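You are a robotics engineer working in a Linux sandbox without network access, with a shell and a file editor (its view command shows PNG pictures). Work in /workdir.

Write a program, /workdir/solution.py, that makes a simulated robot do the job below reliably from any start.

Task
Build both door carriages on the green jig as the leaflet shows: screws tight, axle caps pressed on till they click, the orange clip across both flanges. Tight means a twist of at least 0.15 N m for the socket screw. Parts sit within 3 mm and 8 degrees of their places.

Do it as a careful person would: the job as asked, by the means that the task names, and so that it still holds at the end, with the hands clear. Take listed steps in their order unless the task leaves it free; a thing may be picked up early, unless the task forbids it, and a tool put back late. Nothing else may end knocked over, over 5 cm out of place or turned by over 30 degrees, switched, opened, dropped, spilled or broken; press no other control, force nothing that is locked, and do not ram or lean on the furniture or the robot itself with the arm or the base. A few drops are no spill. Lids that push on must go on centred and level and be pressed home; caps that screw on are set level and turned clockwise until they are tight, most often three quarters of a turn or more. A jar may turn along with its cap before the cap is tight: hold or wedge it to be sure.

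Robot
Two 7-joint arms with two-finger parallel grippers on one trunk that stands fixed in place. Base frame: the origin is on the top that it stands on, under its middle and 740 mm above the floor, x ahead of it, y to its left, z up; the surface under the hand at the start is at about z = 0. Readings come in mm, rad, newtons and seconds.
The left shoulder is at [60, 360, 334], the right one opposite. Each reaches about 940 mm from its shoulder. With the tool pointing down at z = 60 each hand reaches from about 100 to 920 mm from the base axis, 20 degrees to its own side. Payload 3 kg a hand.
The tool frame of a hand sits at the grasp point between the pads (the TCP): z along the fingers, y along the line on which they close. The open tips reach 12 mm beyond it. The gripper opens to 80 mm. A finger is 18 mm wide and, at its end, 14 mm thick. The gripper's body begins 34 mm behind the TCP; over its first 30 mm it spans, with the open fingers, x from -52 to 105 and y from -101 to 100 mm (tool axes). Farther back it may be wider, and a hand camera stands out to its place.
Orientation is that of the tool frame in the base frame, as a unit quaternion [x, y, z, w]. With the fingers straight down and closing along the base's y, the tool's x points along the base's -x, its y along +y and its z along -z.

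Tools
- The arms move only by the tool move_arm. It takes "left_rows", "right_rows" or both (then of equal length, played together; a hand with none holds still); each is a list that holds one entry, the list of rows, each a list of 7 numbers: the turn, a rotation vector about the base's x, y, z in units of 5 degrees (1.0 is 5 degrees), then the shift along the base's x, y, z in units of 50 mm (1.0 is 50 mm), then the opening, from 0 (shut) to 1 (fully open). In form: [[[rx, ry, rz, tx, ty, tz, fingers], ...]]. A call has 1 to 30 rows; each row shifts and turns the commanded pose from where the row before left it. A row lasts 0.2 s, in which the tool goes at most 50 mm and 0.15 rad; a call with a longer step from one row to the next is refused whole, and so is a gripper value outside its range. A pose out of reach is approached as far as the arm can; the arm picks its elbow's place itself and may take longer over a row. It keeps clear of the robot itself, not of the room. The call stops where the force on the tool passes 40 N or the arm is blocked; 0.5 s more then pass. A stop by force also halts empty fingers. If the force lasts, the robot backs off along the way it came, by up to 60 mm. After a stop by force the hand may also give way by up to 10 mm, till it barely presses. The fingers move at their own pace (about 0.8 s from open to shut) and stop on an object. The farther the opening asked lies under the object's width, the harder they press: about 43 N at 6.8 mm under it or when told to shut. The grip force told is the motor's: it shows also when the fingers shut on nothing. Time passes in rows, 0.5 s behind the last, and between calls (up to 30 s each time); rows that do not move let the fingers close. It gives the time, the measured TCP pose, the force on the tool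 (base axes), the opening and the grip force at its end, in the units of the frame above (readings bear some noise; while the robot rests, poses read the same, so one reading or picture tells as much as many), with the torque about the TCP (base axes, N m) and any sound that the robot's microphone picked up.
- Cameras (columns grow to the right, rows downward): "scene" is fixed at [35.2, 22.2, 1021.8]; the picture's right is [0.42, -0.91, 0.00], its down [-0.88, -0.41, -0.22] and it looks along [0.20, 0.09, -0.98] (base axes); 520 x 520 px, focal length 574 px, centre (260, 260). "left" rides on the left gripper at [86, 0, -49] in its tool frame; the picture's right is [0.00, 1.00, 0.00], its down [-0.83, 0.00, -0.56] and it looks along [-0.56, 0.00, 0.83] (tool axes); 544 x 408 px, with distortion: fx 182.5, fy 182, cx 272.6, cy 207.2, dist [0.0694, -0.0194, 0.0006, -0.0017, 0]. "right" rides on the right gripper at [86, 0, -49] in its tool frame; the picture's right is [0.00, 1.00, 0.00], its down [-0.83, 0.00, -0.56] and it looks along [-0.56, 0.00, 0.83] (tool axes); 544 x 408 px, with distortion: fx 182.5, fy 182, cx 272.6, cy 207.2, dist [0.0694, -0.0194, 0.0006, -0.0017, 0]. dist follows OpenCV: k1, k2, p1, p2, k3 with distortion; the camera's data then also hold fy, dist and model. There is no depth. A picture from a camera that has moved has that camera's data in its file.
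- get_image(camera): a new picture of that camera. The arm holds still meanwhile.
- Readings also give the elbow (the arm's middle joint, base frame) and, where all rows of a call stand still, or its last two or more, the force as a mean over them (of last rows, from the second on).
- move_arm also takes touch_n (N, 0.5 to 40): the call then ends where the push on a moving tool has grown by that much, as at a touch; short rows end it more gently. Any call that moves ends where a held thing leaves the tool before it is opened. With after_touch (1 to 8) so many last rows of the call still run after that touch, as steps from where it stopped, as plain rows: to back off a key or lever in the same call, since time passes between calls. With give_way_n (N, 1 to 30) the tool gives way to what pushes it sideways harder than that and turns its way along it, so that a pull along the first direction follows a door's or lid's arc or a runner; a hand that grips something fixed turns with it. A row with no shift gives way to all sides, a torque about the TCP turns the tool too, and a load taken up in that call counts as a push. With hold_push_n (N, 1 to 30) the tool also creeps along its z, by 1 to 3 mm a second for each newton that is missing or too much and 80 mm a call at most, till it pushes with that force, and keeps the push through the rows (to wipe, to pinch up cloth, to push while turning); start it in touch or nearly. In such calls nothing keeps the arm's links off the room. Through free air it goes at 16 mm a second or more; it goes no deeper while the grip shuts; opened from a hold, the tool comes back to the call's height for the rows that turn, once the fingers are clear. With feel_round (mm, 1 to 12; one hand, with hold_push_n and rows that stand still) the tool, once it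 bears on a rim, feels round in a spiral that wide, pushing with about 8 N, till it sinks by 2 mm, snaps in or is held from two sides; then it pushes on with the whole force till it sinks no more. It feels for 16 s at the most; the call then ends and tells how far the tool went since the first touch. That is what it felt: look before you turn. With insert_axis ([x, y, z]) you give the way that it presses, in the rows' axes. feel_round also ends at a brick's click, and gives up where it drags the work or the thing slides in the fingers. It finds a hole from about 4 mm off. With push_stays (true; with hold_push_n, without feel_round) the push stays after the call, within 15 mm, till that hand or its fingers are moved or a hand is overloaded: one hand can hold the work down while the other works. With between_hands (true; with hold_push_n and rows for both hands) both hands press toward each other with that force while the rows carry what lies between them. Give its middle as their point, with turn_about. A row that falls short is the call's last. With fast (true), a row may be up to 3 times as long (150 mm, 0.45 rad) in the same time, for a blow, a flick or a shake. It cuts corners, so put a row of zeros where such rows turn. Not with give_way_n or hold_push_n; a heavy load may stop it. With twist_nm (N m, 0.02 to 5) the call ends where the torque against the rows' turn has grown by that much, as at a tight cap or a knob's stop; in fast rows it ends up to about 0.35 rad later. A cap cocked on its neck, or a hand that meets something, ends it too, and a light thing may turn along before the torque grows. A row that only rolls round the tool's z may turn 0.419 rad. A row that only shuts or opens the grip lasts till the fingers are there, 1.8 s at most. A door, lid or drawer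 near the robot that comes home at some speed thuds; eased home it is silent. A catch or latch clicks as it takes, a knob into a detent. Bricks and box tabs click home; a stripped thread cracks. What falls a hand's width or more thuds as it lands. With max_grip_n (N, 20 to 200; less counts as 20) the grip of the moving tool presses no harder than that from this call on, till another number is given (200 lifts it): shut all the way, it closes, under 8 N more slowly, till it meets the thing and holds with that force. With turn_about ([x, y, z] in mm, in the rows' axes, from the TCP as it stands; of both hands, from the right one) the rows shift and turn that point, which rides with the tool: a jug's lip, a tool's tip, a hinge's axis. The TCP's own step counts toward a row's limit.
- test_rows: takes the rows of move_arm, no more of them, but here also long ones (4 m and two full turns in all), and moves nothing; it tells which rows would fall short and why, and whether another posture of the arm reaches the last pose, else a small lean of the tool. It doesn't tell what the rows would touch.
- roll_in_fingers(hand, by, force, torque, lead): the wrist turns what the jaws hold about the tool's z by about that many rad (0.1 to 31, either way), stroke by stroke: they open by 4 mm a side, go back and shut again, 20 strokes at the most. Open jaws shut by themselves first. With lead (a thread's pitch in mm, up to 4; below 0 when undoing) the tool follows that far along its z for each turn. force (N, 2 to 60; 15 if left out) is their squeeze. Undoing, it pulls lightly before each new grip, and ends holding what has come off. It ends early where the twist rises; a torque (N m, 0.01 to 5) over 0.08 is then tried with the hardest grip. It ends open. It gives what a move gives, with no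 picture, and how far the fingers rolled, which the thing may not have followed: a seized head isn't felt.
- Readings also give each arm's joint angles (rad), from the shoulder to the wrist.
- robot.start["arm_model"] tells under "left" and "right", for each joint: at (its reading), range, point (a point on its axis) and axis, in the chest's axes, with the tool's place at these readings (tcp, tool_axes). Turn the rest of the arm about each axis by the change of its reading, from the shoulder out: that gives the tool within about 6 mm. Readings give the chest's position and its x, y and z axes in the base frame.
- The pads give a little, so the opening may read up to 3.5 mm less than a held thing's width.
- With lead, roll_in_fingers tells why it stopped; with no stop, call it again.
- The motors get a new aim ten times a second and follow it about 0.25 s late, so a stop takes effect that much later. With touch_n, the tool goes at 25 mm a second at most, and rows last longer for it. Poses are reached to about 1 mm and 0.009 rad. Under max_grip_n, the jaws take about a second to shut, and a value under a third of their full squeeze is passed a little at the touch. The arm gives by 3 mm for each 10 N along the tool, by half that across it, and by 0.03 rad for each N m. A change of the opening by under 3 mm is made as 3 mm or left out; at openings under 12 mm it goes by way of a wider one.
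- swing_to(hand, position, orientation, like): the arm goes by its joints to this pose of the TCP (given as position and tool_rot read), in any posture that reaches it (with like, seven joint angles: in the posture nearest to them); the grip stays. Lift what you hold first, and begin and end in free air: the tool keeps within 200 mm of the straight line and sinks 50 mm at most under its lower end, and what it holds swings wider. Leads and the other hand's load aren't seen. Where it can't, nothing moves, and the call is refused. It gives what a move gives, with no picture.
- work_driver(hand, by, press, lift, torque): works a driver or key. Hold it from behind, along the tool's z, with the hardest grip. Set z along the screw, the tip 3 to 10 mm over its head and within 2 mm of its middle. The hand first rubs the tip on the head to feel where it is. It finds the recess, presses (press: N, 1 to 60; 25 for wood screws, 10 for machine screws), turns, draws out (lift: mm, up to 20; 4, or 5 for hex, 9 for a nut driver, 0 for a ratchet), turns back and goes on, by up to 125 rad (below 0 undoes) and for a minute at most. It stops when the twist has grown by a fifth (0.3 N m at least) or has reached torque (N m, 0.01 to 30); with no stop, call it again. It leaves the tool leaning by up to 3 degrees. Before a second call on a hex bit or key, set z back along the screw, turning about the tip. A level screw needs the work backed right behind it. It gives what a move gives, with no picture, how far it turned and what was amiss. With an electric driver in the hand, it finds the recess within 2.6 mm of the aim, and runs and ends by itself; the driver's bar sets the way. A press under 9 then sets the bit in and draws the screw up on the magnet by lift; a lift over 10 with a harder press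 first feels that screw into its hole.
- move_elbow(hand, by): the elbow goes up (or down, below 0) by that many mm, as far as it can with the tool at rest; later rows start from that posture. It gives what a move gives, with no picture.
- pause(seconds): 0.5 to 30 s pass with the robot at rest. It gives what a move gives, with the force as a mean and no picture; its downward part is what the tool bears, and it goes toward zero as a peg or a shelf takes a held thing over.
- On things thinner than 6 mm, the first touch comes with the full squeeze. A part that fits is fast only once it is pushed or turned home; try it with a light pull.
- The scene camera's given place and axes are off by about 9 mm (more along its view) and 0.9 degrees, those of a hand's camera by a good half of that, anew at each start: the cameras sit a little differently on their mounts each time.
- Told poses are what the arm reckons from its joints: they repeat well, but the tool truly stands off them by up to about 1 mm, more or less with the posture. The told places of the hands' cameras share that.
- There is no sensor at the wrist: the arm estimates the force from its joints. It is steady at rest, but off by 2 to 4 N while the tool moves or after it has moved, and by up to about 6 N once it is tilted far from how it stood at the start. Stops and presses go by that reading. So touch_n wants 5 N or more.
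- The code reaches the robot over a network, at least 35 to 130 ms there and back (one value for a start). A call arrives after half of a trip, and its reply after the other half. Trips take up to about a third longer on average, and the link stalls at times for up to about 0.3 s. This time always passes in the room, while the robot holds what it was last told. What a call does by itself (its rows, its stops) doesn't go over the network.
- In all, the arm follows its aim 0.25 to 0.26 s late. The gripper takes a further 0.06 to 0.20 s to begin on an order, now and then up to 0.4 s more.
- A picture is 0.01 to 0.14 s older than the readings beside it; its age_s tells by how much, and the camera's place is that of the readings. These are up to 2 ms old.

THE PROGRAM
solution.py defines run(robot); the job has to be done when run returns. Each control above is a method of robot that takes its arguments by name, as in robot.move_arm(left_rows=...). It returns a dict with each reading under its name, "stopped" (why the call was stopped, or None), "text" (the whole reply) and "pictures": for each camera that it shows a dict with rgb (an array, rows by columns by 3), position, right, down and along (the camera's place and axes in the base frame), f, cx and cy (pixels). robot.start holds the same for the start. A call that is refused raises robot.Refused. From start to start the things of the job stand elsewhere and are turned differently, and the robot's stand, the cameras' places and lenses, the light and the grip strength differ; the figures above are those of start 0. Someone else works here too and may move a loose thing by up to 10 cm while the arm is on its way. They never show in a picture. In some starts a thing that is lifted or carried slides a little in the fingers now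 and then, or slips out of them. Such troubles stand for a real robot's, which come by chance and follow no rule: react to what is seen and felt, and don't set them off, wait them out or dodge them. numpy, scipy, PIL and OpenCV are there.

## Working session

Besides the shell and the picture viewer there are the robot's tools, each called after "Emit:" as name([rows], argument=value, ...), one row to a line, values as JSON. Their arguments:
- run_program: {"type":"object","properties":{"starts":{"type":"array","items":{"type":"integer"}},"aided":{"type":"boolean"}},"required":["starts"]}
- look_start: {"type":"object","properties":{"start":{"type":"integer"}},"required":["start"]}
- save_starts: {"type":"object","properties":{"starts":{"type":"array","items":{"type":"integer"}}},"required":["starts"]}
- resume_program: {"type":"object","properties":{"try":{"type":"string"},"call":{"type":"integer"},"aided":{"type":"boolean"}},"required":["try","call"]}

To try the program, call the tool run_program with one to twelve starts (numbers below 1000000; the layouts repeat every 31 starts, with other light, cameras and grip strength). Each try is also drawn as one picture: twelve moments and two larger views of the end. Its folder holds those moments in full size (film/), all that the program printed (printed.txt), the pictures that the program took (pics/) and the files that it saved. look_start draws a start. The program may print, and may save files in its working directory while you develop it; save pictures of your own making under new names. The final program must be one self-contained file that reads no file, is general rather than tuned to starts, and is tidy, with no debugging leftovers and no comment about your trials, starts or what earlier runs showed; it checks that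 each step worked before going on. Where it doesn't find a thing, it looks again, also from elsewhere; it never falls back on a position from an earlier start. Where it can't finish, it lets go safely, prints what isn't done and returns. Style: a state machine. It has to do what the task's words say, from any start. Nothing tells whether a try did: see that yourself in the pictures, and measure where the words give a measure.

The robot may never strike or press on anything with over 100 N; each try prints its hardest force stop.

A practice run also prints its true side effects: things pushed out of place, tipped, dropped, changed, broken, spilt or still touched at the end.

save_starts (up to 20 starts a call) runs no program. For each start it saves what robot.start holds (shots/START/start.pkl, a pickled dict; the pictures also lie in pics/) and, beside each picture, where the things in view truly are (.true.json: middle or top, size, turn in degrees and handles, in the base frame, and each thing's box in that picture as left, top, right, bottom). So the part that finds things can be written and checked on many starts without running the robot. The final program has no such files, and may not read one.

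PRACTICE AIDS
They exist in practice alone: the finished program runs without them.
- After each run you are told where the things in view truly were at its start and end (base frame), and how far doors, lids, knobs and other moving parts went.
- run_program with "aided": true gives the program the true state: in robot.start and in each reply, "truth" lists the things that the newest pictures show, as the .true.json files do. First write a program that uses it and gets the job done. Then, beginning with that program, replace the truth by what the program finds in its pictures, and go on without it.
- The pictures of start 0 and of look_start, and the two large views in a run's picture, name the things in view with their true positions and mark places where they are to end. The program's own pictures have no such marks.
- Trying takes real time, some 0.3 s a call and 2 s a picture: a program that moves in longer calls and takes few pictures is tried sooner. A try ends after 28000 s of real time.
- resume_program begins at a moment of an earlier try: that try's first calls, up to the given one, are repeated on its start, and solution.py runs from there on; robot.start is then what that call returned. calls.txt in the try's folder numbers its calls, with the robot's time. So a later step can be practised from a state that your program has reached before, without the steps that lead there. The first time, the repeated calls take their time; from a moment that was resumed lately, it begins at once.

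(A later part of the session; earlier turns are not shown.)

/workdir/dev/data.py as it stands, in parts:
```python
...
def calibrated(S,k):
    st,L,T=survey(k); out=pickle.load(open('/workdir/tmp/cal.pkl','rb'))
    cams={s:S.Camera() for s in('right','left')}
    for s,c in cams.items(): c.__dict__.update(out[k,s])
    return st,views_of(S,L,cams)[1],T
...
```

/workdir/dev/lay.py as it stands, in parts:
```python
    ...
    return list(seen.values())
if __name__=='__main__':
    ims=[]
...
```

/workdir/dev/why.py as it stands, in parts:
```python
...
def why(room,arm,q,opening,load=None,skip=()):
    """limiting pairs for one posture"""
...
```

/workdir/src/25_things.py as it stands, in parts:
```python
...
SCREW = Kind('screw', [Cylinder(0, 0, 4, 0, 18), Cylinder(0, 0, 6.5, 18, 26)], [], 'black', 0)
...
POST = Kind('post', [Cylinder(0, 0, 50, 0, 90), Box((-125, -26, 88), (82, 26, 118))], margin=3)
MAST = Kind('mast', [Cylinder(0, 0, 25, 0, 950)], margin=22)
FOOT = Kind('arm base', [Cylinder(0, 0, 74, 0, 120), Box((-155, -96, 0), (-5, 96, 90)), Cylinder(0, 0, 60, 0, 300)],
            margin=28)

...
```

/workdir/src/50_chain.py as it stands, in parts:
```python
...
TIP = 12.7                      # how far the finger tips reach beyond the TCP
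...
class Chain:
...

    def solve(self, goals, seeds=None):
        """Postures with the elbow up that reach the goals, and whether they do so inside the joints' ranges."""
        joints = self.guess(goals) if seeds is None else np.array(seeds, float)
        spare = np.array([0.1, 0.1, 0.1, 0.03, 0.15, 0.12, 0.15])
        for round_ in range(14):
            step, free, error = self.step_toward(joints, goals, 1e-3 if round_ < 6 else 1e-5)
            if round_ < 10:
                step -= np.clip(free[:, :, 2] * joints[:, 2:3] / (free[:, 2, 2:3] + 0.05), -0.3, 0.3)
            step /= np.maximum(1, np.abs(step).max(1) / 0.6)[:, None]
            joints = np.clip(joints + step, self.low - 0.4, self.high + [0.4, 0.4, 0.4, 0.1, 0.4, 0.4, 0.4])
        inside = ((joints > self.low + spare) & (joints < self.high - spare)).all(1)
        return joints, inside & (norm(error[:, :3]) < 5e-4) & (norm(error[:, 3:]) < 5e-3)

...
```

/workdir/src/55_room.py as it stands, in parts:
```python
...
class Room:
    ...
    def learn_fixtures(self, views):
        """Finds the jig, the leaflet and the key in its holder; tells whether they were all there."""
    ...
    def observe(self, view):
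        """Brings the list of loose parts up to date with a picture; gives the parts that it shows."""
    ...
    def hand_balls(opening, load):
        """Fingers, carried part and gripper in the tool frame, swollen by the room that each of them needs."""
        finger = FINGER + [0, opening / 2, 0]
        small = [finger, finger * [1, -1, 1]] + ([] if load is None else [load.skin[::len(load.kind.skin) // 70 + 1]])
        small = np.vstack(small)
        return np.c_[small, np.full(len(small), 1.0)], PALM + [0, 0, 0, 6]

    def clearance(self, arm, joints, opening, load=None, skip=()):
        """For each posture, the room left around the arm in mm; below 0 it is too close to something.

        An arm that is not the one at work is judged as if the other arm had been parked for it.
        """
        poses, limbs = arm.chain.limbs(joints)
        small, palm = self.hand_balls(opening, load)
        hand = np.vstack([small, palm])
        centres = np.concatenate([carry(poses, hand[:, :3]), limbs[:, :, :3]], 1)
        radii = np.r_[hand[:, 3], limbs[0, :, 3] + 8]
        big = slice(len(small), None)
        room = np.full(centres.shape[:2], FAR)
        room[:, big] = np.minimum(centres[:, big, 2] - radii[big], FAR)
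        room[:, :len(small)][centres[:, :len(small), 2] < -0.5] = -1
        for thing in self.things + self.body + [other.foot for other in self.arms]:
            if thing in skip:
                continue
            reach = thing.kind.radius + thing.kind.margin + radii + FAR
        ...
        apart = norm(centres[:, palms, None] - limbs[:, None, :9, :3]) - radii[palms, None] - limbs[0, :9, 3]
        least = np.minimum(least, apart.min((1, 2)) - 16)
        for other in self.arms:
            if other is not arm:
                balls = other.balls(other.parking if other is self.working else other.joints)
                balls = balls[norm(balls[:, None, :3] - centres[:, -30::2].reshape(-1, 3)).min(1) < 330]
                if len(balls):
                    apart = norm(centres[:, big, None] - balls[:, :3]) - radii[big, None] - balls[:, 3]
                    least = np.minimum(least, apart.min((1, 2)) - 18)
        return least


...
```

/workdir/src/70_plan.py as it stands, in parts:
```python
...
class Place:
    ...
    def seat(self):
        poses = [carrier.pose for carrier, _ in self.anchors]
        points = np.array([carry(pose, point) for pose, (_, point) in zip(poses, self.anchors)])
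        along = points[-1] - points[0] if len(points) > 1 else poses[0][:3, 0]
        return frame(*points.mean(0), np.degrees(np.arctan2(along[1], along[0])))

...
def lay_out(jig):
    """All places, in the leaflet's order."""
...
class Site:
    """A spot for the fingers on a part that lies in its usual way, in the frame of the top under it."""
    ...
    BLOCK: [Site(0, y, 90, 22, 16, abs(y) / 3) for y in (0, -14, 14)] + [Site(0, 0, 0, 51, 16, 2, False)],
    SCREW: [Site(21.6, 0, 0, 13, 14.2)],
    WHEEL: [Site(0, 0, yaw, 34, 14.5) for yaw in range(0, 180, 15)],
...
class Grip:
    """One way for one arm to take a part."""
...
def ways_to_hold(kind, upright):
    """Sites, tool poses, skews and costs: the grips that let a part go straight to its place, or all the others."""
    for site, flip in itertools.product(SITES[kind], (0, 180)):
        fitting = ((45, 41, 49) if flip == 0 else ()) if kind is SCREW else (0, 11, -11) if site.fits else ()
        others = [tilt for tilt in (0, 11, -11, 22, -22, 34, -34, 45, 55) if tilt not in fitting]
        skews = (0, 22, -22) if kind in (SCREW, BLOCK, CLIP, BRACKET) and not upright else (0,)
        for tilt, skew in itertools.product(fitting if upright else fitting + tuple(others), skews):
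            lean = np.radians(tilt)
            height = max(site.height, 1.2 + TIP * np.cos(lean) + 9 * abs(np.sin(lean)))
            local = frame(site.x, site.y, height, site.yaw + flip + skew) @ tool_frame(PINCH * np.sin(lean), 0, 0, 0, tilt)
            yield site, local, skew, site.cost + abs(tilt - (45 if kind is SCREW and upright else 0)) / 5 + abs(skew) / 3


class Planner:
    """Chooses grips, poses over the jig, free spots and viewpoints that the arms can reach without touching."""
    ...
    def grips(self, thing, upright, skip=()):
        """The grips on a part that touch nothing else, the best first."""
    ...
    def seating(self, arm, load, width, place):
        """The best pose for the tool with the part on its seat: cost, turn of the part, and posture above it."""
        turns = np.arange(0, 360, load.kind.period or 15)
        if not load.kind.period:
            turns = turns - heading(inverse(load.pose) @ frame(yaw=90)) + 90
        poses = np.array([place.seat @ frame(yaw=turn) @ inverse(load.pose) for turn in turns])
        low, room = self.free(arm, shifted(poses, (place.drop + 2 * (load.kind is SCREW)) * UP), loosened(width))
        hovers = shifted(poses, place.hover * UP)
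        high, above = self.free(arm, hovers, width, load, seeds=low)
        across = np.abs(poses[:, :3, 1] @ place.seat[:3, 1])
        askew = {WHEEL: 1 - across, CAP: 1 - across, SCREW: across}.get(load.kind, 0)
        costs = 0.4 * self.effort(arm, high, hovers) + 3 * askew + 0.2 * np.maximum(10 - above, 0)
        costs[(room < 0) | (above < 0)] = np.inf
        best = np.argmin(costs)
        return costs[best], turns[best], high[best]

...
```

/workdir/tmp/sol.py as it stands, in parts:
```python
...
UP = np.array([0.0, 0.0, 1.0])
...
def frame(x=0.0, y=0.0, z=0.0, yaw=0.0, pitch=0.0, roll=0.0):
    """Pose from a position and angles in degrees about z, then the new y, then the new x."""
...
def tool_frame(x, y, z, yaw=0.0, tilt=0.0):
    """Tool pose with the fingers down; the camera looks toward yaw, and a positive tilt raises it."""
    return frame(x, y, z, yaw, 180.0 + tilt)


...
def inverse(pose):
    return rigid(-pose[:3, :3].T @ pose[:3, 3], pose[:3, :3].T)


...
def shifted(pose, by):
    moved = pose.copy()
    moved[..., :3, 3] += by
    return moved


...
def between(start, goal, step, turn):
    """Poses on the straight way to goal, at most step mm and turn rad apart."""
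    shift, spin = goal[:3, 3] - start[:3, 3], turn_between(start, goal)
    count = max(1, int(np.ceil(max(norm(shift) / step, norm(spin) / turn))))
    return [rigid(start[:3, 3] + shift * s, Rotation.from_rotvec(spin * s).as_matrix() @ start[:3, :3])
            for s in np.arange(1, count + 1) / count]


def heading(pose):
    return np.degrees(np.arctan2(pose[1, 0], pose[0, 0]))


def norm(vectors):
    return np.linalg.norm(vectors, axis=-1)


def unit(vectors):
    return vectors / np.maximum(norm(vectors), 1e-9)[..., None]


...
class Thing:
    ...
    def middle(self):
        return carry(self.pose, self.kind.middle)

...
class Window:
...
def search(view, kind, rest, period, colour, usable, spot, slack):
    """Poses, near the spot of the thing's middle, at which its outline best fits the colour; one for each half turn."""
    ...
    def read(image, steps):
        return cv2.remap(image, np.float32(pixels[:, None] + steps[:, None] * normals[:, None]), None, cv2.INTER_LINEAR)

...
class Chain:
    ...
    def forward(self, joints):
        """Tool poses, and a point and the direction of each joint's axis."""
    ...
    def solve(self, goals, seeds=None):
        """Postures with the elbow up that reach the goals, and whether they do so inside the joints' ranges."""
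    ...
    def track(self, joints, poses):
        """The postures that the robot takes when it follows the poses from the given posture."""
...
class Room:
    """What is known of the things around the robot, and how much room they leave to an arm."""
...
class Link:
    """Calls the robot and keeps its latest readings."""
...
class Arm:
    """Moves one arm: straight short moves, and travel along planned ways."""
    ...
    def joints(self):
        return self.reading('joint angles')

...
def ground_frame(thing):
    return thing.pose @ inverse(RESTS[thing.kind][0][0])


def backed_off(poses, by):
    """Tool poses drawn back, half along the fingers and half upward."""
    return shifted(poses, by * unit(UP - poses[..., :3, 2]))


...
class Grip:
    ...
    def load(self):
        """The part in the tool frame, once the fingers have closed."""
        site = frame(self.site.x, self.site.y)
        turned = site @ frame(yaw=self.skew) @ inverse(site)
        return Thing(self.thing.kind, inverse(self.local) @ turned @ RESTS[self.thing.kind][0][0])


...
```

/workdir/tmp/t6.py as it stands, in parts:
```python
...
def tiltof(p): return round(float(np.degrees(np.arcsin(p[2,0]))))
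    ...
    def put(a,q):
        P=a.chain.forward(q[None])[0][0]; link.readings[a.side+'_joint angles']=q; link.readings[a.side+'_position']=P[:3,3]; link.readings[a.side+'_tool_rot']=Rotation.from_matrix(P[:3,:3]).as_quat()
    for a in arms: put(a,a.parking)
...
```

```bash
cd /workdir; cat tmp/sph.py | head -60; cat > tmp/t8.py <<'EOF'
exec(open('/workdir/tmp/t6.py').read().split('for k in map')[0])
from why import why
import re
st=pickle.load(open('/workdir/shots/0/start.pkl','rb')); D=pickle.load(open('/workdir/runs/020_start31/t.pkl','rb'))
class R: start=dict(st)
link=Link(R); room=Room(); arms=[Arm(link,room,s) for s in ('right','left')]; room.fixtures=[]
rows=[]
for l,T0,poses,op,text in D:
    link.readings=l; arms[1].parking=arms[1].joints
    m=re.search(r'\(row (\d+): ([^;]*); short by ([\d.]+)',text)
    if not m or 'meet' not in m[2] or int(m[1])<3: continue
    n=int(m[1])-1; d=poses[n][:3,3]-poses[n-1][:3,3]; P=shifted(poses[n],-unit(d)*min(float(m[3]),9))
    q=arms[0].chain.track(arms[0].joints,between(T0,poses[0],20,.1)+between(poses[0],P,20,.1))[-1]
    rows.append((m[2][19:],[w for w in why(room,arms[0],q,op) if w[1]!='table']))
for r in sorted(rows,key=lambda r:(r[0],r[1][0][1],r[1][0][0])): print(r[0][:12],*r[1])
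EOF
python tmp/t8.py | sed 's/\.0//g'
```

```text
import sys; sys.path.insert(0,'dev')
from kin0 import *
from cam0 import *
def spheres(k,q,side):
    M,P,A=k.fk(q); S=[]
    def seg(a,b,r,n):
        for t in np.linspace(0,1,n): S.append((*(a+(b-a)*t),r))
    sh,el,wr=P[0],P[3],P[4]; fore=A[4]*np.sign(A[4]@(wr-el))
    seg(sh-[0,0,280],sh-[0,0,60],68,4); seg(sh-62*A[1],sh+62*A[1],62,3); seg(sh,P[2],60,5); seg(el-58*A[3],el+58*A[3],58,3)
    seg(wr-384*fore,wr-220*fore,58,3); seg(wr-190*fore+50*A[5],wr-50*fore+90*A[5],42,4); seg(wr-0*A[5],wr+80*A[5],52,3)
    t=lambda *p: M[:3,:3]@np.array(p,float)+M[:3,3]
    seg(t(0,0,-240),t(0,0,-130),48,4); seg(t(86,0,-49),t(86,0,-49),20,1); seg(t(0,-75,-60),t(0,75,-60),28,5); seg(t(60,0,-125),t(60,0,-125),28,1)
    return np.array(S)
ims=[]
for i in (2,9,10,7):
    s=pickle.load(open(f'shots/{i}/start.pkl','rb')); v=View(s['pictures']['scene']); im=cv2.resize(v.rgb[...,::-1],None,fx=1.5,fy=1.5)
    for h in ('left','right'):
        k=Kin(s['arm_model'][h],np.array(s['chest position']))
        for x in spheres(k,np.array(s[h+'_joint angles']),h):
            d=(x[:3]-v.p)@v.R[:,2]
            if d>100: cv2.circle(im,tuple((v.proj(x[:3])*1.5).astype(int).tolist()),int(1.5*x[3]*v.K[0,0]/d),(0,0,255) if h=='left' else (255,0,0),1)
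    ims.append(im)
cv2.imwrite('tmp/a.png',np.vstack([np.hstack(ims[:2]),np.hstack(ims[2:])]))
the other ar (-39.3, 'arm base', 'limb22') (-27, 'other0', 'limb19')
the other ar (-13.5, 'arm base', 'palm[-15, -85, -51]') (-2.3, 'other0', 'limb22')
the other ar (-14.1, 'other0', 'limb19')
the other ar (-11.7, 'other0', 'limb22') (0.8, 'arm base', 'limb22')
the other ar (-11.4, 'other0', 'palm[0, 0, -240]') (-3.3, 'arm base', 'palm[-36, 25, -85]')
the other ar (-9.6, 'other0', 'limb22') (1, 'arm base', 'limb22')
the other ar (-7.1, 'other0', 'palm[0, 0, -240]') (12.8, 'arm base', 'palm[-15, -85, -78]')
the other ar (-6.5, 'other0', 'palm[0, 0, -240]') (23.8, 'arm base', 'palm[-36, -25, -56]')
the other ar (-6.5, 'other0', 'palm[0, 0, -240]') (4.1, 'arm base', 'palm[-15, -85, -51]')
the other ar (-6.4, 'other0', 'palm[0, 0, -240]') (18.1, 'arm base', 'palm[-36, 25, -56]')
the other ar (-6.2, 'other0', 'palm[0, 0, -240]') (-0.5, 'arm base', 'palm[15, 85, -78]')
the other ar (-6.2, 'other0', 'palm[0, 0, -240]') (21.6, 'arm base', 'palm[45, 45, -135]')
the other ar (-2.9, 'other0', 'palm[0, 0, -240]') (27.5, 'arm base', 'palm[-36, 0, -56]')
the robot's  (-76.4, 'arm base', 'limb20')
the robot's  (-61.1, 'arm base', 'limb20')
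the robot's  (-49.3, 'arm base', 'limb20')
the robot's  (-46.4, 'arm base', 'limb20')
the robot's  (-41.4, 'arm base', 'palm[45, 45, -135]')
the robot's  (-40.3, 'arm base', 'palm[45, 45, -135]') (-15.4, 'mast', 'limb11')
the robot's  (-36.1, 'arm base', 'limb20')
the robot's  (-31.1, 'arm base', 'limb20')
the robot's  (-31.1, 'arm base', 'limb20')
the robot's  (-30.9, 'arm base', 'limb20')
the robot's  (-22.7, 'arm base', 'limb22')
the robot's  (-22.5, 'arm base', 'palm[45, -45, -135]') (6.7, 'self', 'palm[0, 0, -240]')
the robot's  (-22.3, 'arm base', 'palm[45, -45, -135]') (4.3, 'self', 'palm[0, 0, -240]')
the robot's  (-20.3, 'arm base', 'limb20')
the robot's  (-18.1, 'arm base', 'palm[-15, 85, -105]') (8.2, 'self', 'palm[0, 0, -240]')
the robot's  (-17.4, 'arm base', 'palm[0, 0, -240]')
the robot's  (-15.8, 'arm base', 'palm[90, 8, -48]')
the robot's  (-12.6, 'arm base', 'palm[-15, 85, -51]') (9.9, 'mast', 'limb18')
the robot's  (-12.4, 'arm base', 'limb22')
the robot's  (-12, 'arm base', 'palm[-15, -85, -51]')
the robot's  (-11.8, 'arm base', 'limb22')
the robot's  (-11.4, 'arm base', 'palm[-15, 85, -51]') (39.1, 'other0', 'palm[0, 0, -240]')
the robot's  (-11, 'arm base', 'palm[-15, -85, -51]')
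the robot's  (-11, 'arm base', 'limb22')
the robot's  (-10.5, 'arm base', 'palm[-15, 85, -51]')
the robot's  (-10.2, 'arm base', 'palm[90, 8, -48]') (1, 'other0', 'limb22')
the robot's  (-9.9, 'arm base', 'palm[15, 85, -51]') (11.8, 'other0', 'limb22')
the robot's  (-9.5, 'arm base', 'palm[-15, 85, -51]')
the robot's  (-9, 'arm base', 'palm[15, 85, -105]')
the robot's  (-8.5, 'arm base', 'palm[15, 85, -78]') (22.7, 'self', 'palm[0, 0, -240]')
the robot's  (-8.3, 'arm base', 'palm[-15, 85, -51]') (17.4, 'other0', 'palm[0, 0, -240]')
the robot's  (-8.1, 'arm base', 'palm[-15, -85, -105]')
the robot's  (-7.8, 'arm base', 'palm[-15, 85, -51]') (44.3, 'other0', 'palm[0, 0, -240]')
the robot's  (-7.3, 'arm base', 'palm[90, 8, -48]') (10.8, 'other0', 'palm[0, 0, -240]')
the robot's  (-7.2, 'arm base', 'palm[0, 0, -240]')
the robot's  (-7, 'arm base', 'palm[-15, 85, -51]')
the robot's  (-6.5, 'arm base', 'palm[0, 0, -240]') (8.2, 'self', 'palm[0, 0, -240]')
the robot's  (-6.4, 'arm base', 'palm[-15, 85, -51]')
the robot's  (-6.4, 'arm base', 'limb22')
the robot's  (-6.3, 'arm base', 'palm[-15, 85, -51]')
the robot's  (-5.3, 'arm base', 'palm[15, 85, -78]') (19, 'other0', 'palm[0, 0, -240]')
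the robot's  (-4.6, 'arm base', 'palm[-15, 85, -51]') (28.1, 'mast', 'limb11')
the robot's  (-2.3, 'arm base', 'palm[90, 8, -48]') (34.4, 'other0', 'palm[0, 0, -240]')
the robot's  (-1.8, 'arm base', 'palm[90, 8, -48]') (30, 'other0', 'palm[0, 0, -240]')
the robot's  (-1.5, 'arm base', 'palm[90, 8, -48]')
the robot's  (-1, 'arm base', 'palm[90, 8, -48]') (31.7, 'other0', 'palm[0, 0, -240]')
the robot's  (-0.3, 'arm base', 'palm[90, 8, -48]')
the robot's  (3.2, 'arm base', 'palm[-15, 85, -51]')
the robot's  (15, 'arm base', 'palm[0, 0, -240]') (28.4, 'post', 'palm[-15, 85, -51]')
the robot's  (-108.4, 'mast', 'limb12') (-26, 'post', 'limb22')
the robot's  (-45.6, 'mast', 'palm[45, 45, -135]') (-33, 'post', 'palm[15, -12, -51]')
the robot's  (-42.4, 'mast', 'limb19') (-30.9, 'post', 'palm[-15, 85, -51]')
the robot's  (-31.3, 'mast', 'limb22') (-24.1, 'post', 'palm[15, 12, -51]')
the robot's  (-45.2, 'other0', 'limb19') (-4.4, 'arm base', 'palm[15, 85, -51]')
the robot's  (-31.5, 'other0', 'limb22') (-10, 'arm base', 'palm[90, 8, -48]')
the robot's  (-30.2, 'other0', 'limb22') (-3, 'arm base', 'limb22')
the robot's  (-22.6, 'other0', 'limb22') (-10.6, 'arm base', 'limb22')
the robot's  (-8.5, 'other0', 'palm[0, 0, -240]') (-3, 'arm base', 'palm[-36, -25, -56]')
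the robot's  (-4.6, 'other0', 'limb22')
the robot's  (-52.5, 'post', 'palm[0, 0, -140]') (-30.2, 'mast', 'palm[0, 0, -240]')
the robot's  (-40.8, 'post', 'palm[15, 61, -51]') (-29.5, 'mast', 'palm[15, 85, -105]')
the robot's  (-40, 'post', 'palm[-36, 25, -85]') (-14.2, 'mast', 'palm[-15, 85, -105]')
the robot's  (-39, 'post', 'palm[-15, -12, -51]') (-30.2, 'mast', 'palm[0, 0, -240]')
the robot's  (-38.4, 'post', 'palm[15, 85, -105]') (-16.1, 'mast', 'palm[15, 85, -105]')
the robot's  (-38.3, 'post', 'palm[-36, 0, -56]') (-35.8, 'mast', 'palm[0, 0, -240]')
the robot's  (-35, 'post', 'palm[15, 85, -51]') (-14.4, 'mast', 'palm[15, 85, -105]')
the robot's  (-33.9, 'post', 'palm[-15, 61, -78]') (-28.9, 'mast', 'limb22')
the robot's  (-33.5, 'post', 'palm[-15, -12, -105]') (-26.2, 'mast', 'palm[0, 0, -240]')
the robot's  (-33.5, 'post', 'palm[-15, -61, -105]') (-20.5, 'mast', 'palm[-15, -85, -105]')
the robot's  (-33.5, 'post', 'palm[-15, -12, -105]') (-12.1, 'mast', 'palm[0, 0, -240]')
the robot's  (-33.5, 'post', 'palm[-15, -61, -105]') (-28.9, 'mast', 'palm[0, 0, -240]')
the robot's  (-33.5, 'post', 'palm[-15, 12, -105]') (-11.9, 'mast', 'palm[0, 0, -240]')
the robot's  (-33.4, 'post', 'palm[-15, 61, -78]') (-8.5, 'mast', 'limb21')
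the robot's  (-33, 'post', 'palm[15, 36, -78]') (-29.5, 'mast', 'palm[45, 45, -135]')
the robot's  (-33, 'post', 'palm[-15, 85, -51]') (-24.4, 'mast', 'palm[-15, 85, -51]')
the robot's  (-33, 'post', 'palm[-15, -36, -51]') (-21.3, 'mast', 'palm[-36, -25, -56]')
the robot's  (-32.8, 'post', 'palm[15, 85, -51]') (-31.7, 'mast', 'palm[15, 85, -105]')
the robot's  (-31.7, 'post', 'palm[-15, -85, -51]') (-15.7, 'mast', 'palm[-15, -85, -105]')
the robot's  (-31.6, 'post', 'palm[-15, 36, -51]') (-10.3, 'mast', 'palm[-15, 85, -51]')
the robot's  (-31.3, 'post', 'palm[15, -36, -78]') (-18.1, 'mast', 'limb21')
the robot's  (-30.9, 'post', 'palm[15, -36, -51]') (-21.6, 'mast', 'limb22')
the robot's  (-30.9, 'post', 'palm[-15, 85, -51]') (-20.5, 'mast', 'palm[-15, 85, -51]')
the robot's  (-29.3, 'post', 'palm[90, 8, -48]') (-20.6, 'mast', 'palm[90, 8, -48]')
the robot's  (-29, 'post', 'palm[57, 0, -84]') (-19.5, 'mast', 'palm[45, -45, -135]')
the robot's  (-28.4, 'post', 'palm[90, 8, -48]') (-26.7, 'mast', 'palm[90, 8, -48]')
the robot's  (-27.9, 'post', 'palm[45, 45, -135]')
the robot's  (-27.1, 'post', 'palm[-36, 0, -56]') (-13.9, 'mast', 'palm[-36, 0, -85]')
the robot's  (-26.2, 'post', 'palm[-15, -61, -78]')
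the robot's  (-24.8, 'post', 'palm[45, 0, -135]')
the robot's  (-23.6, 'post', 'palm[15, -61, -78]')
the robot's  (-21.2, 'post', 'palm[-15, 85, -78]') (4, 'mast', 'palm[-15, 85, -78]')
the robot's  (-19.9, 'post', 'palm[-15, 36, -78]') (-16.7, 'mast', 'limb22')
the robot's  (-19.4, 'post', 'palm[-15, 85, -105]')
the robot's  (-18.9, 'post', 'palm[57, 0, -84]') (-18.1, 'mast', 'palm[0, 0, -240]')
the robot's  (-17.6, 'post', 'palm[-15, 85, -78]') (2.1, 'mast', 'palm[-15, 85, -78]')
the robot's  (-1.7, 'self', 'palm[0, 0, -240]') (4.6, 'arm base', 'palm[90, 8, -48]')
```

```bash
cd /workdir; python - <<'EOF'
def sub(f,a,b,n=1):
    s=open(f).read(); assert s.count(a)>=1,(f,a); open(f,'w').write(s.replace(a,b) if n==0 else s.replace(a,b,n))
sub('src/55_room.py','PALM + [0, 0, 0, 6]','PALM + [0, 0, 0, 3]')
sub('src/55_room.py','limbs[0, :, 3] + 8]','limbs[0, :, 3] + 5]')
sub('src/55_room.py','apart.min((1, 2)) - 18)','apart.min((1, 2)) - 15)')
sub('src/25_things.py','margin=28','margin=25')
sub('src/25_things.py','margin=22','margin=14')
sub('src/70_plan.py','SCREW: [Site(21.6, 0, 0, 13, 14.2)],','SCREW: [Site(21.6, 0, 0, 13, 14.2), Site(13, 0, 90, 27, 14.2, 3, False)],')
sub('src/70_plan.py',"fitting = ((45, 41, 49) if flip == 0 else ()) if kind is SCREW else (0, 11, -11) if site.fits else ()","fitting = () if not site.fits else (0, 11, -11) if kind is not SCREW else (45, 41, 49) if flip == 0 else ()")
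sub('dev/why.py','+8]','+5]'); sub('dev/why.py','-18,','-15,')
EOF
cat > tmp/t7.py <<'EOF'
exec(open('/workdir/tmp/t6.py').read().split('for k in map')[0])
from why import why
def setup(k):
    st,V,T=calibrated(S,k)
    class R: start=dict(st)
    link=Link(R); room=Room(); arms=[Arm(link,room,s) for s in ('right','left')]
    room.learn_fixtures(V)
    for v in V: room.observe(v)
    def put(a,q):
        P=a.chain.forward(q[None])[0][0]; link.readings[a.side+'_joint angles']=q; link.readings[a.side+'_position']=P[:3,3]; link.readings[a.side+'_tool_rot']=Rotation.from_matrix(P[:3,:3]).as_quat()
    for a in arms: put(a,a.parking)
    return room,arms,Planner(room),put
if __name__=='__main__':
  for k in (0,1,6):
    room,arms,pl,put=setup(k); places=lay_out(room.jig)
    for p in places[:4]: p.part=Thing(p.kind,p.seat); room.fitted.append(p.part)
    room.loose=[]
    site,local,skew,c=next(ways_to_hold(SCREW,True)); load=Grip(arms[0],Thing(SCREW,frame()),site,local,0,20,0).load
    for p in places[4:6]:
        poses=np.array([p.seat@frame(yaw=t)@inverse(load.pose) for t in range(0,360,30)])
        for a in arms:
            q,fine=a.chain.solve(shifted(poses,4.2*UP)); qh,fh=a.chain.solve(shifted(poses,p.hover*UP),q); c=room.clearance(a,q,19.5)
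            print(k,p.seat[:2,3],a.side,' '.join(f'{round(heading(P@frame(pitch=180)))}:{"x" if not f else "h" if not g else round(x,1)}' for P,f,g,x in zip(poses,fine,fh,c)),pl.seating(a,load,13,p)[:2])
    print(poses[0,2,3],[why(room,a,q[i],19.5) for i in range(0,12,3)])
EOF
python tmp/t7.py
```

```text
0 [260. 154.] right -90:-2.8 -60:x -30:x 0:x 30:x 60:x 90:x 120:0.2 150:0.2 180:0.2 -150:0.2 -120:0.2 (np.float64(1.169834900860158), np.float64(270.0))
0 [260. 154.] left -90:-2.8 -60:x -30:x 0:x 30:x 60:x 90:-9.7 120:0.2 150:0.2 180:0.2 -150:0.2 -120:0.2 (np.float64(1.0644260613264909), np.float64(270.0))
0 [260.   4.] right -90:-9.7 -60:x -30:x 0:x 30:x 60:x 90:x 120:0.2 150:0.2 180:0.2 -150:0.2 -120:0.2 (np.float64(1.117872669705183), np.float64(270.0))
0 [260.   4.] left -90:x -60:x -30:x 0:x 30:x 60:x 90:-2.8 120:0.2 150:0.2 180:0.2 -150:0.2 -120:0.2 (np.float64(1.1153183864994984), np.float64(270.0))
48.5812874550421 [[(-9.7, 'bracket', 'palm[90.0, 8.0, -48.0]'), (-4.6, 'jig', 'palm[90.0, -8.0, -48.0]')], [(-0.6, 'block', 'finger'), (2.8, 'bracket', 'finger')], [(-2.8, 'bracket', 'finger'), (0.2, 'block', 'finger')], [(0.2, 'block', 'finger'), (8.3, 'bracket', 'finger')]]
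1 [310. -45.] right -90:-2.8 -60:x -30:x 0:x 30:x 60:x 90:-9.7 120:0.2 150:0.2 180:0.2 -150:0.2 -120:0.2 (np.float64(1.0948434697916065), np.float64(270.0))
1 [310. -45.] left -90:x -60:x -30:x 0:x 30:x 60:x 90:-9.7 120:0.2 150:0.2 180:0.2 -150:0.2 -120:0.2 (np.float64(1.1265595196070959), np.float64(270.0))
1 [ 310. -195.] right -90:-9.7 -60:x -30:x 0:x 30:x 60:x 90:-2.7 120:0.2 150:0.2 180:0.2 -150:0.2 -120:0.2 (np.float64(1.0430109232687197), np.float64(270.0))
1 [ 310. -195.] left -90:-9.7 -60:-2.5 -30:x 0:x 30:x 60:x 90:-2.7 120:0.2 150:0.2 180:0.2 -150:0.2 -120:0.2 (np.float64(1.1914310858192079), np.float64(270.0))
48.58132279923543 [[(-9.7, 'bracket', 'palm[90.0, 8.0, -48.0]'), (-4.6, 'jig', 'palm[90.0, -8.0, -48.0]')], [(0.2, 'block', 'finger'), (7.1, 'bracket', 'finger')], [(-2.7, 'bracket', 'finger'), (0.2, 'block', 'finger')], [(0.2, 'block', 'finger'), (8.3, 'bracket', 'finger')]]
6 [311. 254.] right -90:-25.0 -60:x -30:x 0:x 30:x 60:-2.5 90:-9.7 120:0.2 150:0.2 180:0.2 -150:0.2 -120:0.2 (np.float64(1.3356794676107546), np.float64(270.0))
6 [311. 254.] left -90:-2.8 -60:h -30:x 0:x 30:x 60:x 90:x 120:0.2 150:0.2 180:0.2 -150:0.2 -120:0.2 (np.float64(1.023168936993653), np.float64(270.0))
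6 [310. 104.] right -90:-9.7 -60:x -30:x 0:x 30:x 60:x 90:x 120:0.2 150:0.2 180:0.2 -150:0.2 -120:0.2 (np.float64(1.14878628500024), np.float64(270.0))
6 [310. 104.] left -90:-9.7 -60:x -30:x 0:x 30:x 60:x 90:-2.8 120:0.2 150:0.2 180:0.2 -150:0.2 -120:0.2 (np.float64(1.0749402375866615), np.float64(270.0))
48.585705795108524 [[(-9.7, 'bracket', 'palm[90.0, 8.0, -48.0]'), (-4.5, 'jig', 'palm[90.0, -8.0, -48.0]')], [(-1.2, 'block', 'finger'), (0.7, 'bracket', 'finger')], [(-2.8, 'bracket', 'finger'), (0.2, 'block', 'finger')], [(0.2, 'block', 'finger'), (8.3, 'bracket', 'finger')]]
```

```bash
cd /workdir; sed -i 's/(place.drop + 2 \* (load.kind is SCREW))/(place.drop + 3.5 * (load.kind is SCREW))/' src/70_plan.py; cat > tmp/t9.py <<'EOF'
exec(open('/workdir/tmp/t7.py').read().split("if __name__")[0])
for k in range(12):
    room,arms,pl,put=setup(k); places=lay_out(room.jig); out=[]
    for t in list(room.loose):
        res=[]
        for full in (0,1):
            n=[p.kind for p in places].index(t.kind); cnt=sum(p.kind is t.kind for p in places)
            room.fitted=[Thing(p.kind,p.seat) for p in places[:n+cnt-1]] if full else []
            g=pl.grips(t,True); h=g or pl.grips(t,False)
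            res.append((('D' if g else 'S')+f'{h[0].arm.side[0]}{tiltof(h[0].pose)}/{h[0].cost:.0f}') if h else 'X')
        if res[1][0]!='D' or int(res[1].split('/')[1])>6: out.append(f'{t.kind.name}{t.middle[:2]} {res[0]} {res[1]}')
    print(k,' | '.join(out),flush=True)
EOF
python tmp/t9.py
```

```text
0 screw[397. -59.] Dr41/7 Dr41/7 | clip[112. -17.] Sr45/20 X | cap[  89. -105.] Dl11/8 Dl11/8 | screw[336. -26.] Sr0/7 Sr0/8 | cap[  17. -170.] Sr34/14 Sr34/14 | wheel[185. 266.] Dr-11/8 X | wheel[171. 407.] X X
1 block[ 220. -496.] X X | block[ 270. -359.] Sr45/13 Sr45/15 | cap[ 221. -289.] Sr34/10 X | clip[ 140. -172.] Dl0/7 Dl0/7 | screw[ 145. -163.] Sl0/7 Sl0/7 | bracket[132.  64.] Dr-11/8 Dr-11/8
2 screw[ 421. -421.] X X | clip[ 363. -120.] Dr0/2 Dr0/7 | screw[ 282. -146.] Sr0/3 Sr0/3 | cap[ 183. -275.] Sl-22/11 Sl-22/11 | block[227. 121.] Dr0/8 Dr0/8 | wheel[234. 496.] Sl22/6 Sl22/6
3 cap[ 174. -451.] Sr45/15 Sr45/15 | screw[ 438. -309.] Sr0/3 Sr0/3 | screw[ 392. -286.] Sr0/2 Sr0/2 | block[ 415. -465.] Dr11/7 Dr11/7 | block[129. -44.] Dr-11/9 Dr0/11 | bracket[272. 305.] Dr0/7 Dr0/7
4 screw[ 212. -268.] Sr34/12 Sr34/12 | bracket[321. 378.] Sr-22/10 Sr-22/10 | wheel[144. 262.] Sl55/21 Sl55/21
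5 cap[ 185. -376.] X X | screw[ 237. -301.] Sr34/12 Sr34/12 | cap[ 123. -229.] Sl-22/9 Sl-22/9 | screw[ 179. -109.] Sl0/5 Sl0/5 | bracket[241. 343.] Sl34/12 Sl34/12
6 screw[ 494. -104.] Sr0/2 Sr0/2 | cap[ 86. -90.] Sl-22/7 Sl-22/7 | wheel[295. 384.] Sl22/6 Sl22/9
7 screw[ 278. -315.] Sr22/10 Sr22/10 | bracket[197. 526.] Sl34/12 Sl34/12
8 screw[296.  95.] Dl45/7 Sl22/11 | wheel[288. 460.] Sl22/6 Sl22/6
9 clip[ 259. -147.] Dr11/7 Dr11/7 | screw[505. -61.] Sl34/14 Sl34/14 | screw[210. -49.] Sr0/8 Sr0/8 | bracket[281. 511.] Sl22/10 Sl22/10
10 cap[ 262. -337.] Sr34/9 Sr34/9 | screw[ 302. -363.] Sr22/6 Sr22/6 | cap[ 503. -137.] Dr-11/9 Dr-11/9 | screw[ 466. -218.] Sr0/2 Sr0/2 | block[236.  61.] Dl0/14 Dl0/14 | block[ 195. -225.] Sl0/5 Sl0/5 | bracket[255. 465.] Sl22/6 Sl22/6 | bracket[245. 306.] Sr22/9 Sr22/9
11 block[ 216. -486.] Sr34/9 Sr34/9 | cap[ 255. -317.] Sr34/9 Sr34/9 | screw[ 404. -378.] Sr0/10 Sr0/10 | screw[ 371. -330.] Sr0/2 Sr0/2 | cap[ 119. -261.] X X | wheel[196. 419.] Sl45/12 Sl45/12
```

```bash
cd /workdir; python - <<'EOF'
def sub(f,a,b,n=1):
    s=open(f).read(); assert s.count(a)>=1,(f,a); open(f,'w').write(s.replace(a,b) if n==0 else s.replace(a,b,n))
f='src/50_chain.py'
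sub(f,"def solve(self, goals, seeds=None):","def solve(self, goals, seeds=None, swivel=0.0):")
sub(f,"free[:, :, 2] * joints[:, 2:3] /","free[:, :, 2] * (joints[:, 2] - swivel)[:, None] /")
EOF
cat > tmp/t10.py <<'EOF'
exec(open('/workdir/tmp/t7.py').read().split("if __name__")[0])
np.set_printoptions(precision=2)
for k,xy in ((0,(171,407)),(1,(220,-496)),(2,(421,-421)),(5,(185,-376)),(11,(119,-261)),(4,(144,262)),(0,(112,-17))):
    room,arms,pl,put=setup(k); t=min(room.loose,key=lambda t:norm(t.middle[:2]-xy)); print(k,t.kind.name,t.middle,round(heading(t.pose)))
    if k==0 and xy[0]==171: print(arms[0].chain.low,arms[0].chain.high,arms[1].chain.low,arms[1].chain.high)
    P=[];W=[]
    for site in SITES[t.kind]:
      for flip in (0,180):
        for skew in ((0,) if not t.kind.period and t.kind is not SCREW else (0,-20,20,-35,35)):
          for tilt in range(-40,71,5):
            l=np.radians(tilt); h=max(site.height,1.2+TIP*np.cos(l)+9*abs(np.sin(l)))+max(0,tilt-52)*.9
            P.append(ground_frame(t)@frame(site.x,site.y,h,site.yaw+flip+skew)@tool_frame(PINCH*np.sin(l),0,0,0,tilt)); W.append((site.width+10+abs(skew)/2,skew))
    P=np.array(P); W=np.array(W)
    for a in arms:
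        res=[]
        for sw in (0,-.5,.5,-1,1):
            q,fine=a.chain.solve(P,swivel=sw); qh,fh=a.chain.solve(backed_off(P,35),q,swivel=sw)
            for w in set(W[:,0]):
                I=np.flatnonzero(fine&(W[:,0]==w))
                if len(I): res+=[(c,i,sw,q[i],fh[i],w) for c,i in zip(room.clearance(a,q[I],w,skip=[t]),I)]
        res.sort(key=lambda r:-r[0]); print('  ',a.side,len(res),'ok',sum(r[0]>=0 for r in res))
        for c,i,sw,q,fh,w in res[:3]: print('      yaw',round(heading(P[i]@frame(pitch=180))),'tilt',tiltof(P[i]),'skew',W[i,1],'sw',sw,fh,q,why(room,a,q,w,skip=[t]))
EOF
python tmp/t10.py | sed 's/\.0,/,/g'
```

```text
0 wheel [171.11 407.48   5.8 ] 0
[-2.86 -1.73 -2.86  0.1  -2.86 -0.58 -3.65] [2.86 1.73 2.86 3.04 2.86 3.12 2.08] [-2.86 -1.73 -2.86  0.1  -2.86 -0.58 -3.65] [2.86 1.73 2.86 3.04 2.86 3.12 2.08]
   right 1386 ok 0
      yaw -15 tilt 65 skew 0.0 sw 0.5 False [1.06 1.62 0.53 0.45 0.58 1.39 1.17] [(-8.5, 'arm base', 'finger'), (-2.5, 'table', 'palm[-36, -25, -56.0]')]
      yaw -15 tilt 60 skew 0.0 sw -0.5 True [ 1.37  1.52 -0.5   0.6   1.56  1.53  1.04] [(-8.8, 'arm base', 'finger'), (-0.6, 'table', 'palm[-36, 25, -56.0]')]
      yaw -15 tilt 60 skew 0.0 sw 0.5 True [1.03 1.5  0.5  0.67 0.55 1.27 1.15] [(-8.8, 'arm base', 'finger'), (-0.6, 'table', 'palm[-36, 25, -56.0]')]
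   left 452 ok 0
      yaw 15 tilt 60 skew 0.0 sw 1 True [-1.8   1.07  0.99  2.7  -0.98  1.54  0.77] [(-0.6, 'table', 'palm[-36, 25, -56.0]'), (1.1, 'arm base', 'palm[90, -8, -48.0]')]
      yaw 15 tilt 60 skew 0.0 sw -0.5 True [ 0.34  0.49 -0.5   2.79  0.28  1.01 -0.28] [(-0.6, 'table', 'palm[-36, 25, -56.0]'), (1.1, 'arm base', 'palm[90, -8, -48.0]')]
      yaw 15 tilt 60 skew 0.0 sw -1 True [ 1.19  1.1  -0.98  2.71  0.95  1.49 -0.84] [(-0.6, 'table', 'palm[-36, 25, -56.0]'), (1.1, 'arm base', 'palm[90, -8, -48.0]')]
1 block [ 219.96 -495.84   11.  ] -80
   right 2295 ok 144
      yaw 10 tilt 5 skew 0.0 sw -1 True [-0.69  0.31 -0.33  2.87 -2.08 -0.02  0.89] [(13.2, 'key', 'palm[-36, -25, -85.0]'), (14.5, 'arm base', 'palm[15, 85, -51.0]')]
      yaw -135 tilt 45 skew 35.0 sw 0 True [-1.04  0.29 -0.    2.9   1.36  0.77 -0.07] [(10.7, 'table', 'palm[-36, 25, -56.0]'), (11.9, 'key', 'palm[15, 85, -51.0]')]
      yaw -135 tilt 45 skew 35.0 sw -0.5 True [-0.49  0.34 -0.5   2.9   1.45  0.94 -0.1 ] [(10.7, 'table', 'palm[-36, 25, -56.0]'), (11.9, 'key', 'palm[15, 85, -51.0]')]
   left 119 ok 0
      yaw 100 tilt 45 skew 0.0 sw 0.5 True [ 1.09  1.5   0.5   0.81 -1.18  0.19 -2.5 ] [(-30, 'arm base', 'palm[-15, 85, -105.0]'), (-11, 'key holder', 'palm[-15, -85, -51.0]')]
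      yaw 100 tilt 50 skew 0.0 sw 0.5 True [ 1.08  1.54  0.5   0.75 -1.39  0.12 -2.31] [(-34.6, 'arm base', 'palm[-15, 85, -105.0]'), (-15.5, 'key holder', 'palm[-15, -85, -51.0]')]
      yaw 100 tilt 40 skew 0.0 sw 0.5 True [ 1.11  1.48  0.5   0.82 -1.    0.28 -2.66] [(-36.3, 'arm base', 'limb22'), (-6.9, 'key holder', 'palm[-15, -85, -51.0]')]
2 screw [ 421.35 -420.66    5.38] 47
   right 1655 ok 0
      yaw -78 tilt 60 skew -35.0 sw -0.5 True [ 0.03  0.68 -0.5   2.26  1.    1.45  0.06] [(-1.2, 'key holder', 'finger'), (-0.6, 'table', 'palm[-36, 25, -56.0]')]
      yaw -78 tilt 60 skew -35.0 sw 1 True [-1.71  1.2   1.    2.33 -0.37  1.02  1.07] [(-1.2, 'key holder', 'finger'), (-0.6, 'table', 'palm[-36, 25, -56.0]')]
      yaw -78 tilt 60 skew -35.0 sw -1 True [ 0.53  1.06 -1.    2.22  1.31  1.88 -0.1 ] [(-1.2, 'key holder', 'finger'), (-0.6, 'table', 'palm[-36, 25, -56.0]')]
   left 232 ok 0
      yaw 157 tilt 55 skew 20.0 sw -0.5 True [ 1.43  1.43 -0.5   0.86 -0.76  0.48 -1.43] [(-17.5, 'key holder', 'palm[-15, -36, -51.0]'), (-13.5, 'key', 'palm[15, -12, -78.0]')]
      yaw 157 tilt 55 skew 20.0 sw 0 True [ 1.2   1.38  0.    0.81 -1.34  0.65 -1.31] [(-17.5, 'key holder', 'palm[-15, -36, -51.0]'), (-13.5, 'key', 'palm[15, -12, -78.0]')]
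      yaw 157 tilt 55 skew 20.0 sw 1 True [ 0.81  1.59  1.    0.85 -2.28  1.02 -1.4 ] [(-17.5, 'key holder', 'palm[-15, -36, -51.0]'), (-13.5, 'key', 'palm[15, -12, -78.0]')]
5 cap [ 184.94 -375.75    5.1 ] 0
   right 480 ok 0
      yaw -30 tilt 60 skew 0.0 sw 0 True [-0.33  0.41 -0.    2.79  0.2   0.98 -0.01] [(-0.6, 'table', 'palm[-36, -25, -56.0]'), (4.3, 'arm base', 'palm[90, -8, -48.0]')]
      yaw -30 tilt 60 skew 0.0 sw 0.5 True [-1.    0.49  0.5   2.8  -0.16  0.98  0.28] [(-0.6, 'table', 'palm[-36, -25, -56.0]'), (4.3, 'arm base', 'palm[90, -8, -48.0]')]
      yaw -30 tilt 60 skew 0.0 sw 1 True [-1.89  1.13  0.97  2.71 -0.92  1.43  0.91] [(-0.6, 'table', 'palm[-36, -25, -56.0]'), (4.3, 'arm base', 'palm[90, -8, -48.0]')]
   left 1601 ok 0
      yaw 45 tilt 60 skew 0.0 sw 0 True [ 1.26  1.01 -0.    1.46  1.57  0.88  0.79] [(-2.9, 'arm base', 'finger'), (-1.5, 'screw', 'palm[-36, 0, -56.0]')]
      yaw 45 tilt 60 skew 0.0 sw -0.5 True [ 1.63  1.09 -0.5   1.48  1.91  1.16  0.84] [(-2.9, 'arm base', 'finger'), (-1.8, 'mast', 'limb9')]
      yaw 45 tilt 60 skew 0.0 sw 1 True [0.51 1.42 1.   1.57 0.21 0.32 1.35] [(-2.9, 'arm base', 'finger'), (-1.5, 'screw', 'palm[-36, 0, -56.0]')]
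11 cap [ 119.33 -261.39    5.1 ] 0
   right 408 ok 0
      yaw 75 tilt 65 skew 0.0 sw 0 True [ 1.19  0.45  0.    2.76 -0.13  1.06  0.01] [(-2.5, 'table', 'palm[-36, -25, -56.0]'), (-1, 'arm base', 'finger')]
      yaw 75 tilt 65 skew 0.0 sw 0.5 True [ 0.53  0.54  0.5   2.74 -0.45  1.15  0.29] [(-2.5, 'table', 'palm[-36, -25, -56.0]'), (-1, 'arm base', 'finger')]
      yaw 75 tilt 65 skew 0.0 sw -0.5 True [ 1.86  0.54 -0.5   2.76  0.23  1.08 -0.29] [(-2.5, 'table', 'palm[-36, -25, -56.0]'), (-1, 'arm base', 'finger')]
   left 2071 ok 0
      yaw 60 tilt 65 skew 0.0 sw 1 True [ 0.23  1.55  1.    2.17 -0.36 -0.34  1.78] [(-2.5, 'table', 'palm[-36, -25, -56.0]'), (-2.1, 'post', 'limb21')]
      yaw 45 tilt 65 skew 0.0 sw 0 True [ 1.28  0.76 -0.    1.98  1.85  0.98  0.43] [(-2.5, 'table', 'palm[-36, -25, -56.0]'), (-0, 'arm base', 'finger')]
      yaw 45 tilt 65 skew 0.0 sw 0.5 True [0.82 0.85 0.5  1.96 1.64 0.69 0.38] [(-2.5, 'table', 'palm[-36, -25, -56.0]'), (-0, 'arm base', 'finger')]
4 wheel [143.86 261.77   5.8 ] 0
   right 2051 ok 9
      yaw 135 tilt -25 skew 0.0 sw 0.5 True [ 0.9   0.8   0.5   2.02  0.21  0.19 -1.33] [(2, 'table', 'palm[90, 8, -48.0]'), (3.1, 'arm base', 'palm[-36, 0, -56.0]')]
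      yaw 135 tilt -25 skew 0.0 sw 1 True [ 0.34  1.27  1.    1.92 -1.24  0.53 -0.38] [(2, 'table', 'palm[90, 8, -48.0]'), (3.1, 'arm base', 'palm[-36, 0, -56.0]')]
      yaw -45 tilt 55 skew 0.0 sw 0 True [1.29 0.75 0.   1.94 1.72 0.81 0.55] [(1, 'arm base', 'palm[90, 8, -48.0]'), (1.2, 'table', 'palm[-36, -25, -56.0]')]
   left 482 ok 8
      yaw -45 tilt 55 skew 0.0 sw -0.5 True [ 1.48  0.45 -0.5   2.81  0.39  0.96 -0.27] [(1, 'arm base', 'palm[90, 8, -48.0]'), (1.2, 'table', 'palm[-36, -25, -56.0]')]
      yaw -45 tilt 55 skew 0.0 sw 0.5 True [ 0.17  0.45  0.5   2.82 -0.31  0.94  0.27] [(1, 'arm base', 'palm[90, 8, -48.0]'), (1.2, 'table', 'palm[-36, -25, -56.0]')]
      yaw -45 tilt 55 skew 0.0 sw 1 True [-0.65  1.    0.99  2.74 -0.96  1.37  0.79] [(1, 'arm base', 'palm[90, 8, -48.0]'), (1.2, 'table', 'palm[-36, -25, -56.0]')]
0 clip [112.13 -17.42   8.85] 62
   right 3573 ok 12
      yaw 27 tilt 45 skew -35.0 sw 0 True [1.23 0.43 0.   2.52 0.65 0.93 0.16] [(3.5, 'post', 'palm[90, 8, -48.0]'), (10.7, 'table', 'palm[-36, -25, -56.0]')]
      yaw 27 tilt 45 skew -35.0 sw 1 True [-0.07  0.98  0.99  2.53 -0.56  0.88  1.05] [(3.5, 'post', 'palm[90, 8, -48.0]'), (10.7, 'table', 'palm[-36, -25, -56.0]')]
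      yaw 27 tilt 45 skew -35.0 sw 0.5 True [0.66 0.49 0.5  2.55 0.35 0.81 0.38] [(3.5, 'post', 'palm[90, 8, -48.0]'), (10.7, 'table', 'palm[-36, -25, -56.0]')]
   left 3763 ok 12
      yaw 27 tilt 45 skew -35.0 sw 0.5 True [0.76 0.5  0.5  2.52 1.43 0.56 0.29] [(3.5, 'post', 'palm[90, 8, -48.0]'), (10.7, 'table', 'palm[-36, -25, -56.0]')]
      yaw 27 tilt 45 skew -35.0 sw 0 True [1.28 0.44 0.   2.51 1.56 0.77 0.27] [(3.5, 'post', 'palm[90, 8, -48.0]'), (10.7, 'table', 'palm[-36, -25, -56.0]')]
      yaw 27 tilt 45 skew -35.0 sw -0.5 True [ 1.8   0.5  -0.5   2.52  1.67  0.98  0.28] [(3.5, 'post', 'palm[90, 8, -48.0]'), (10.7, 'table', 'palm[-36, -25, -56.0]')]
```

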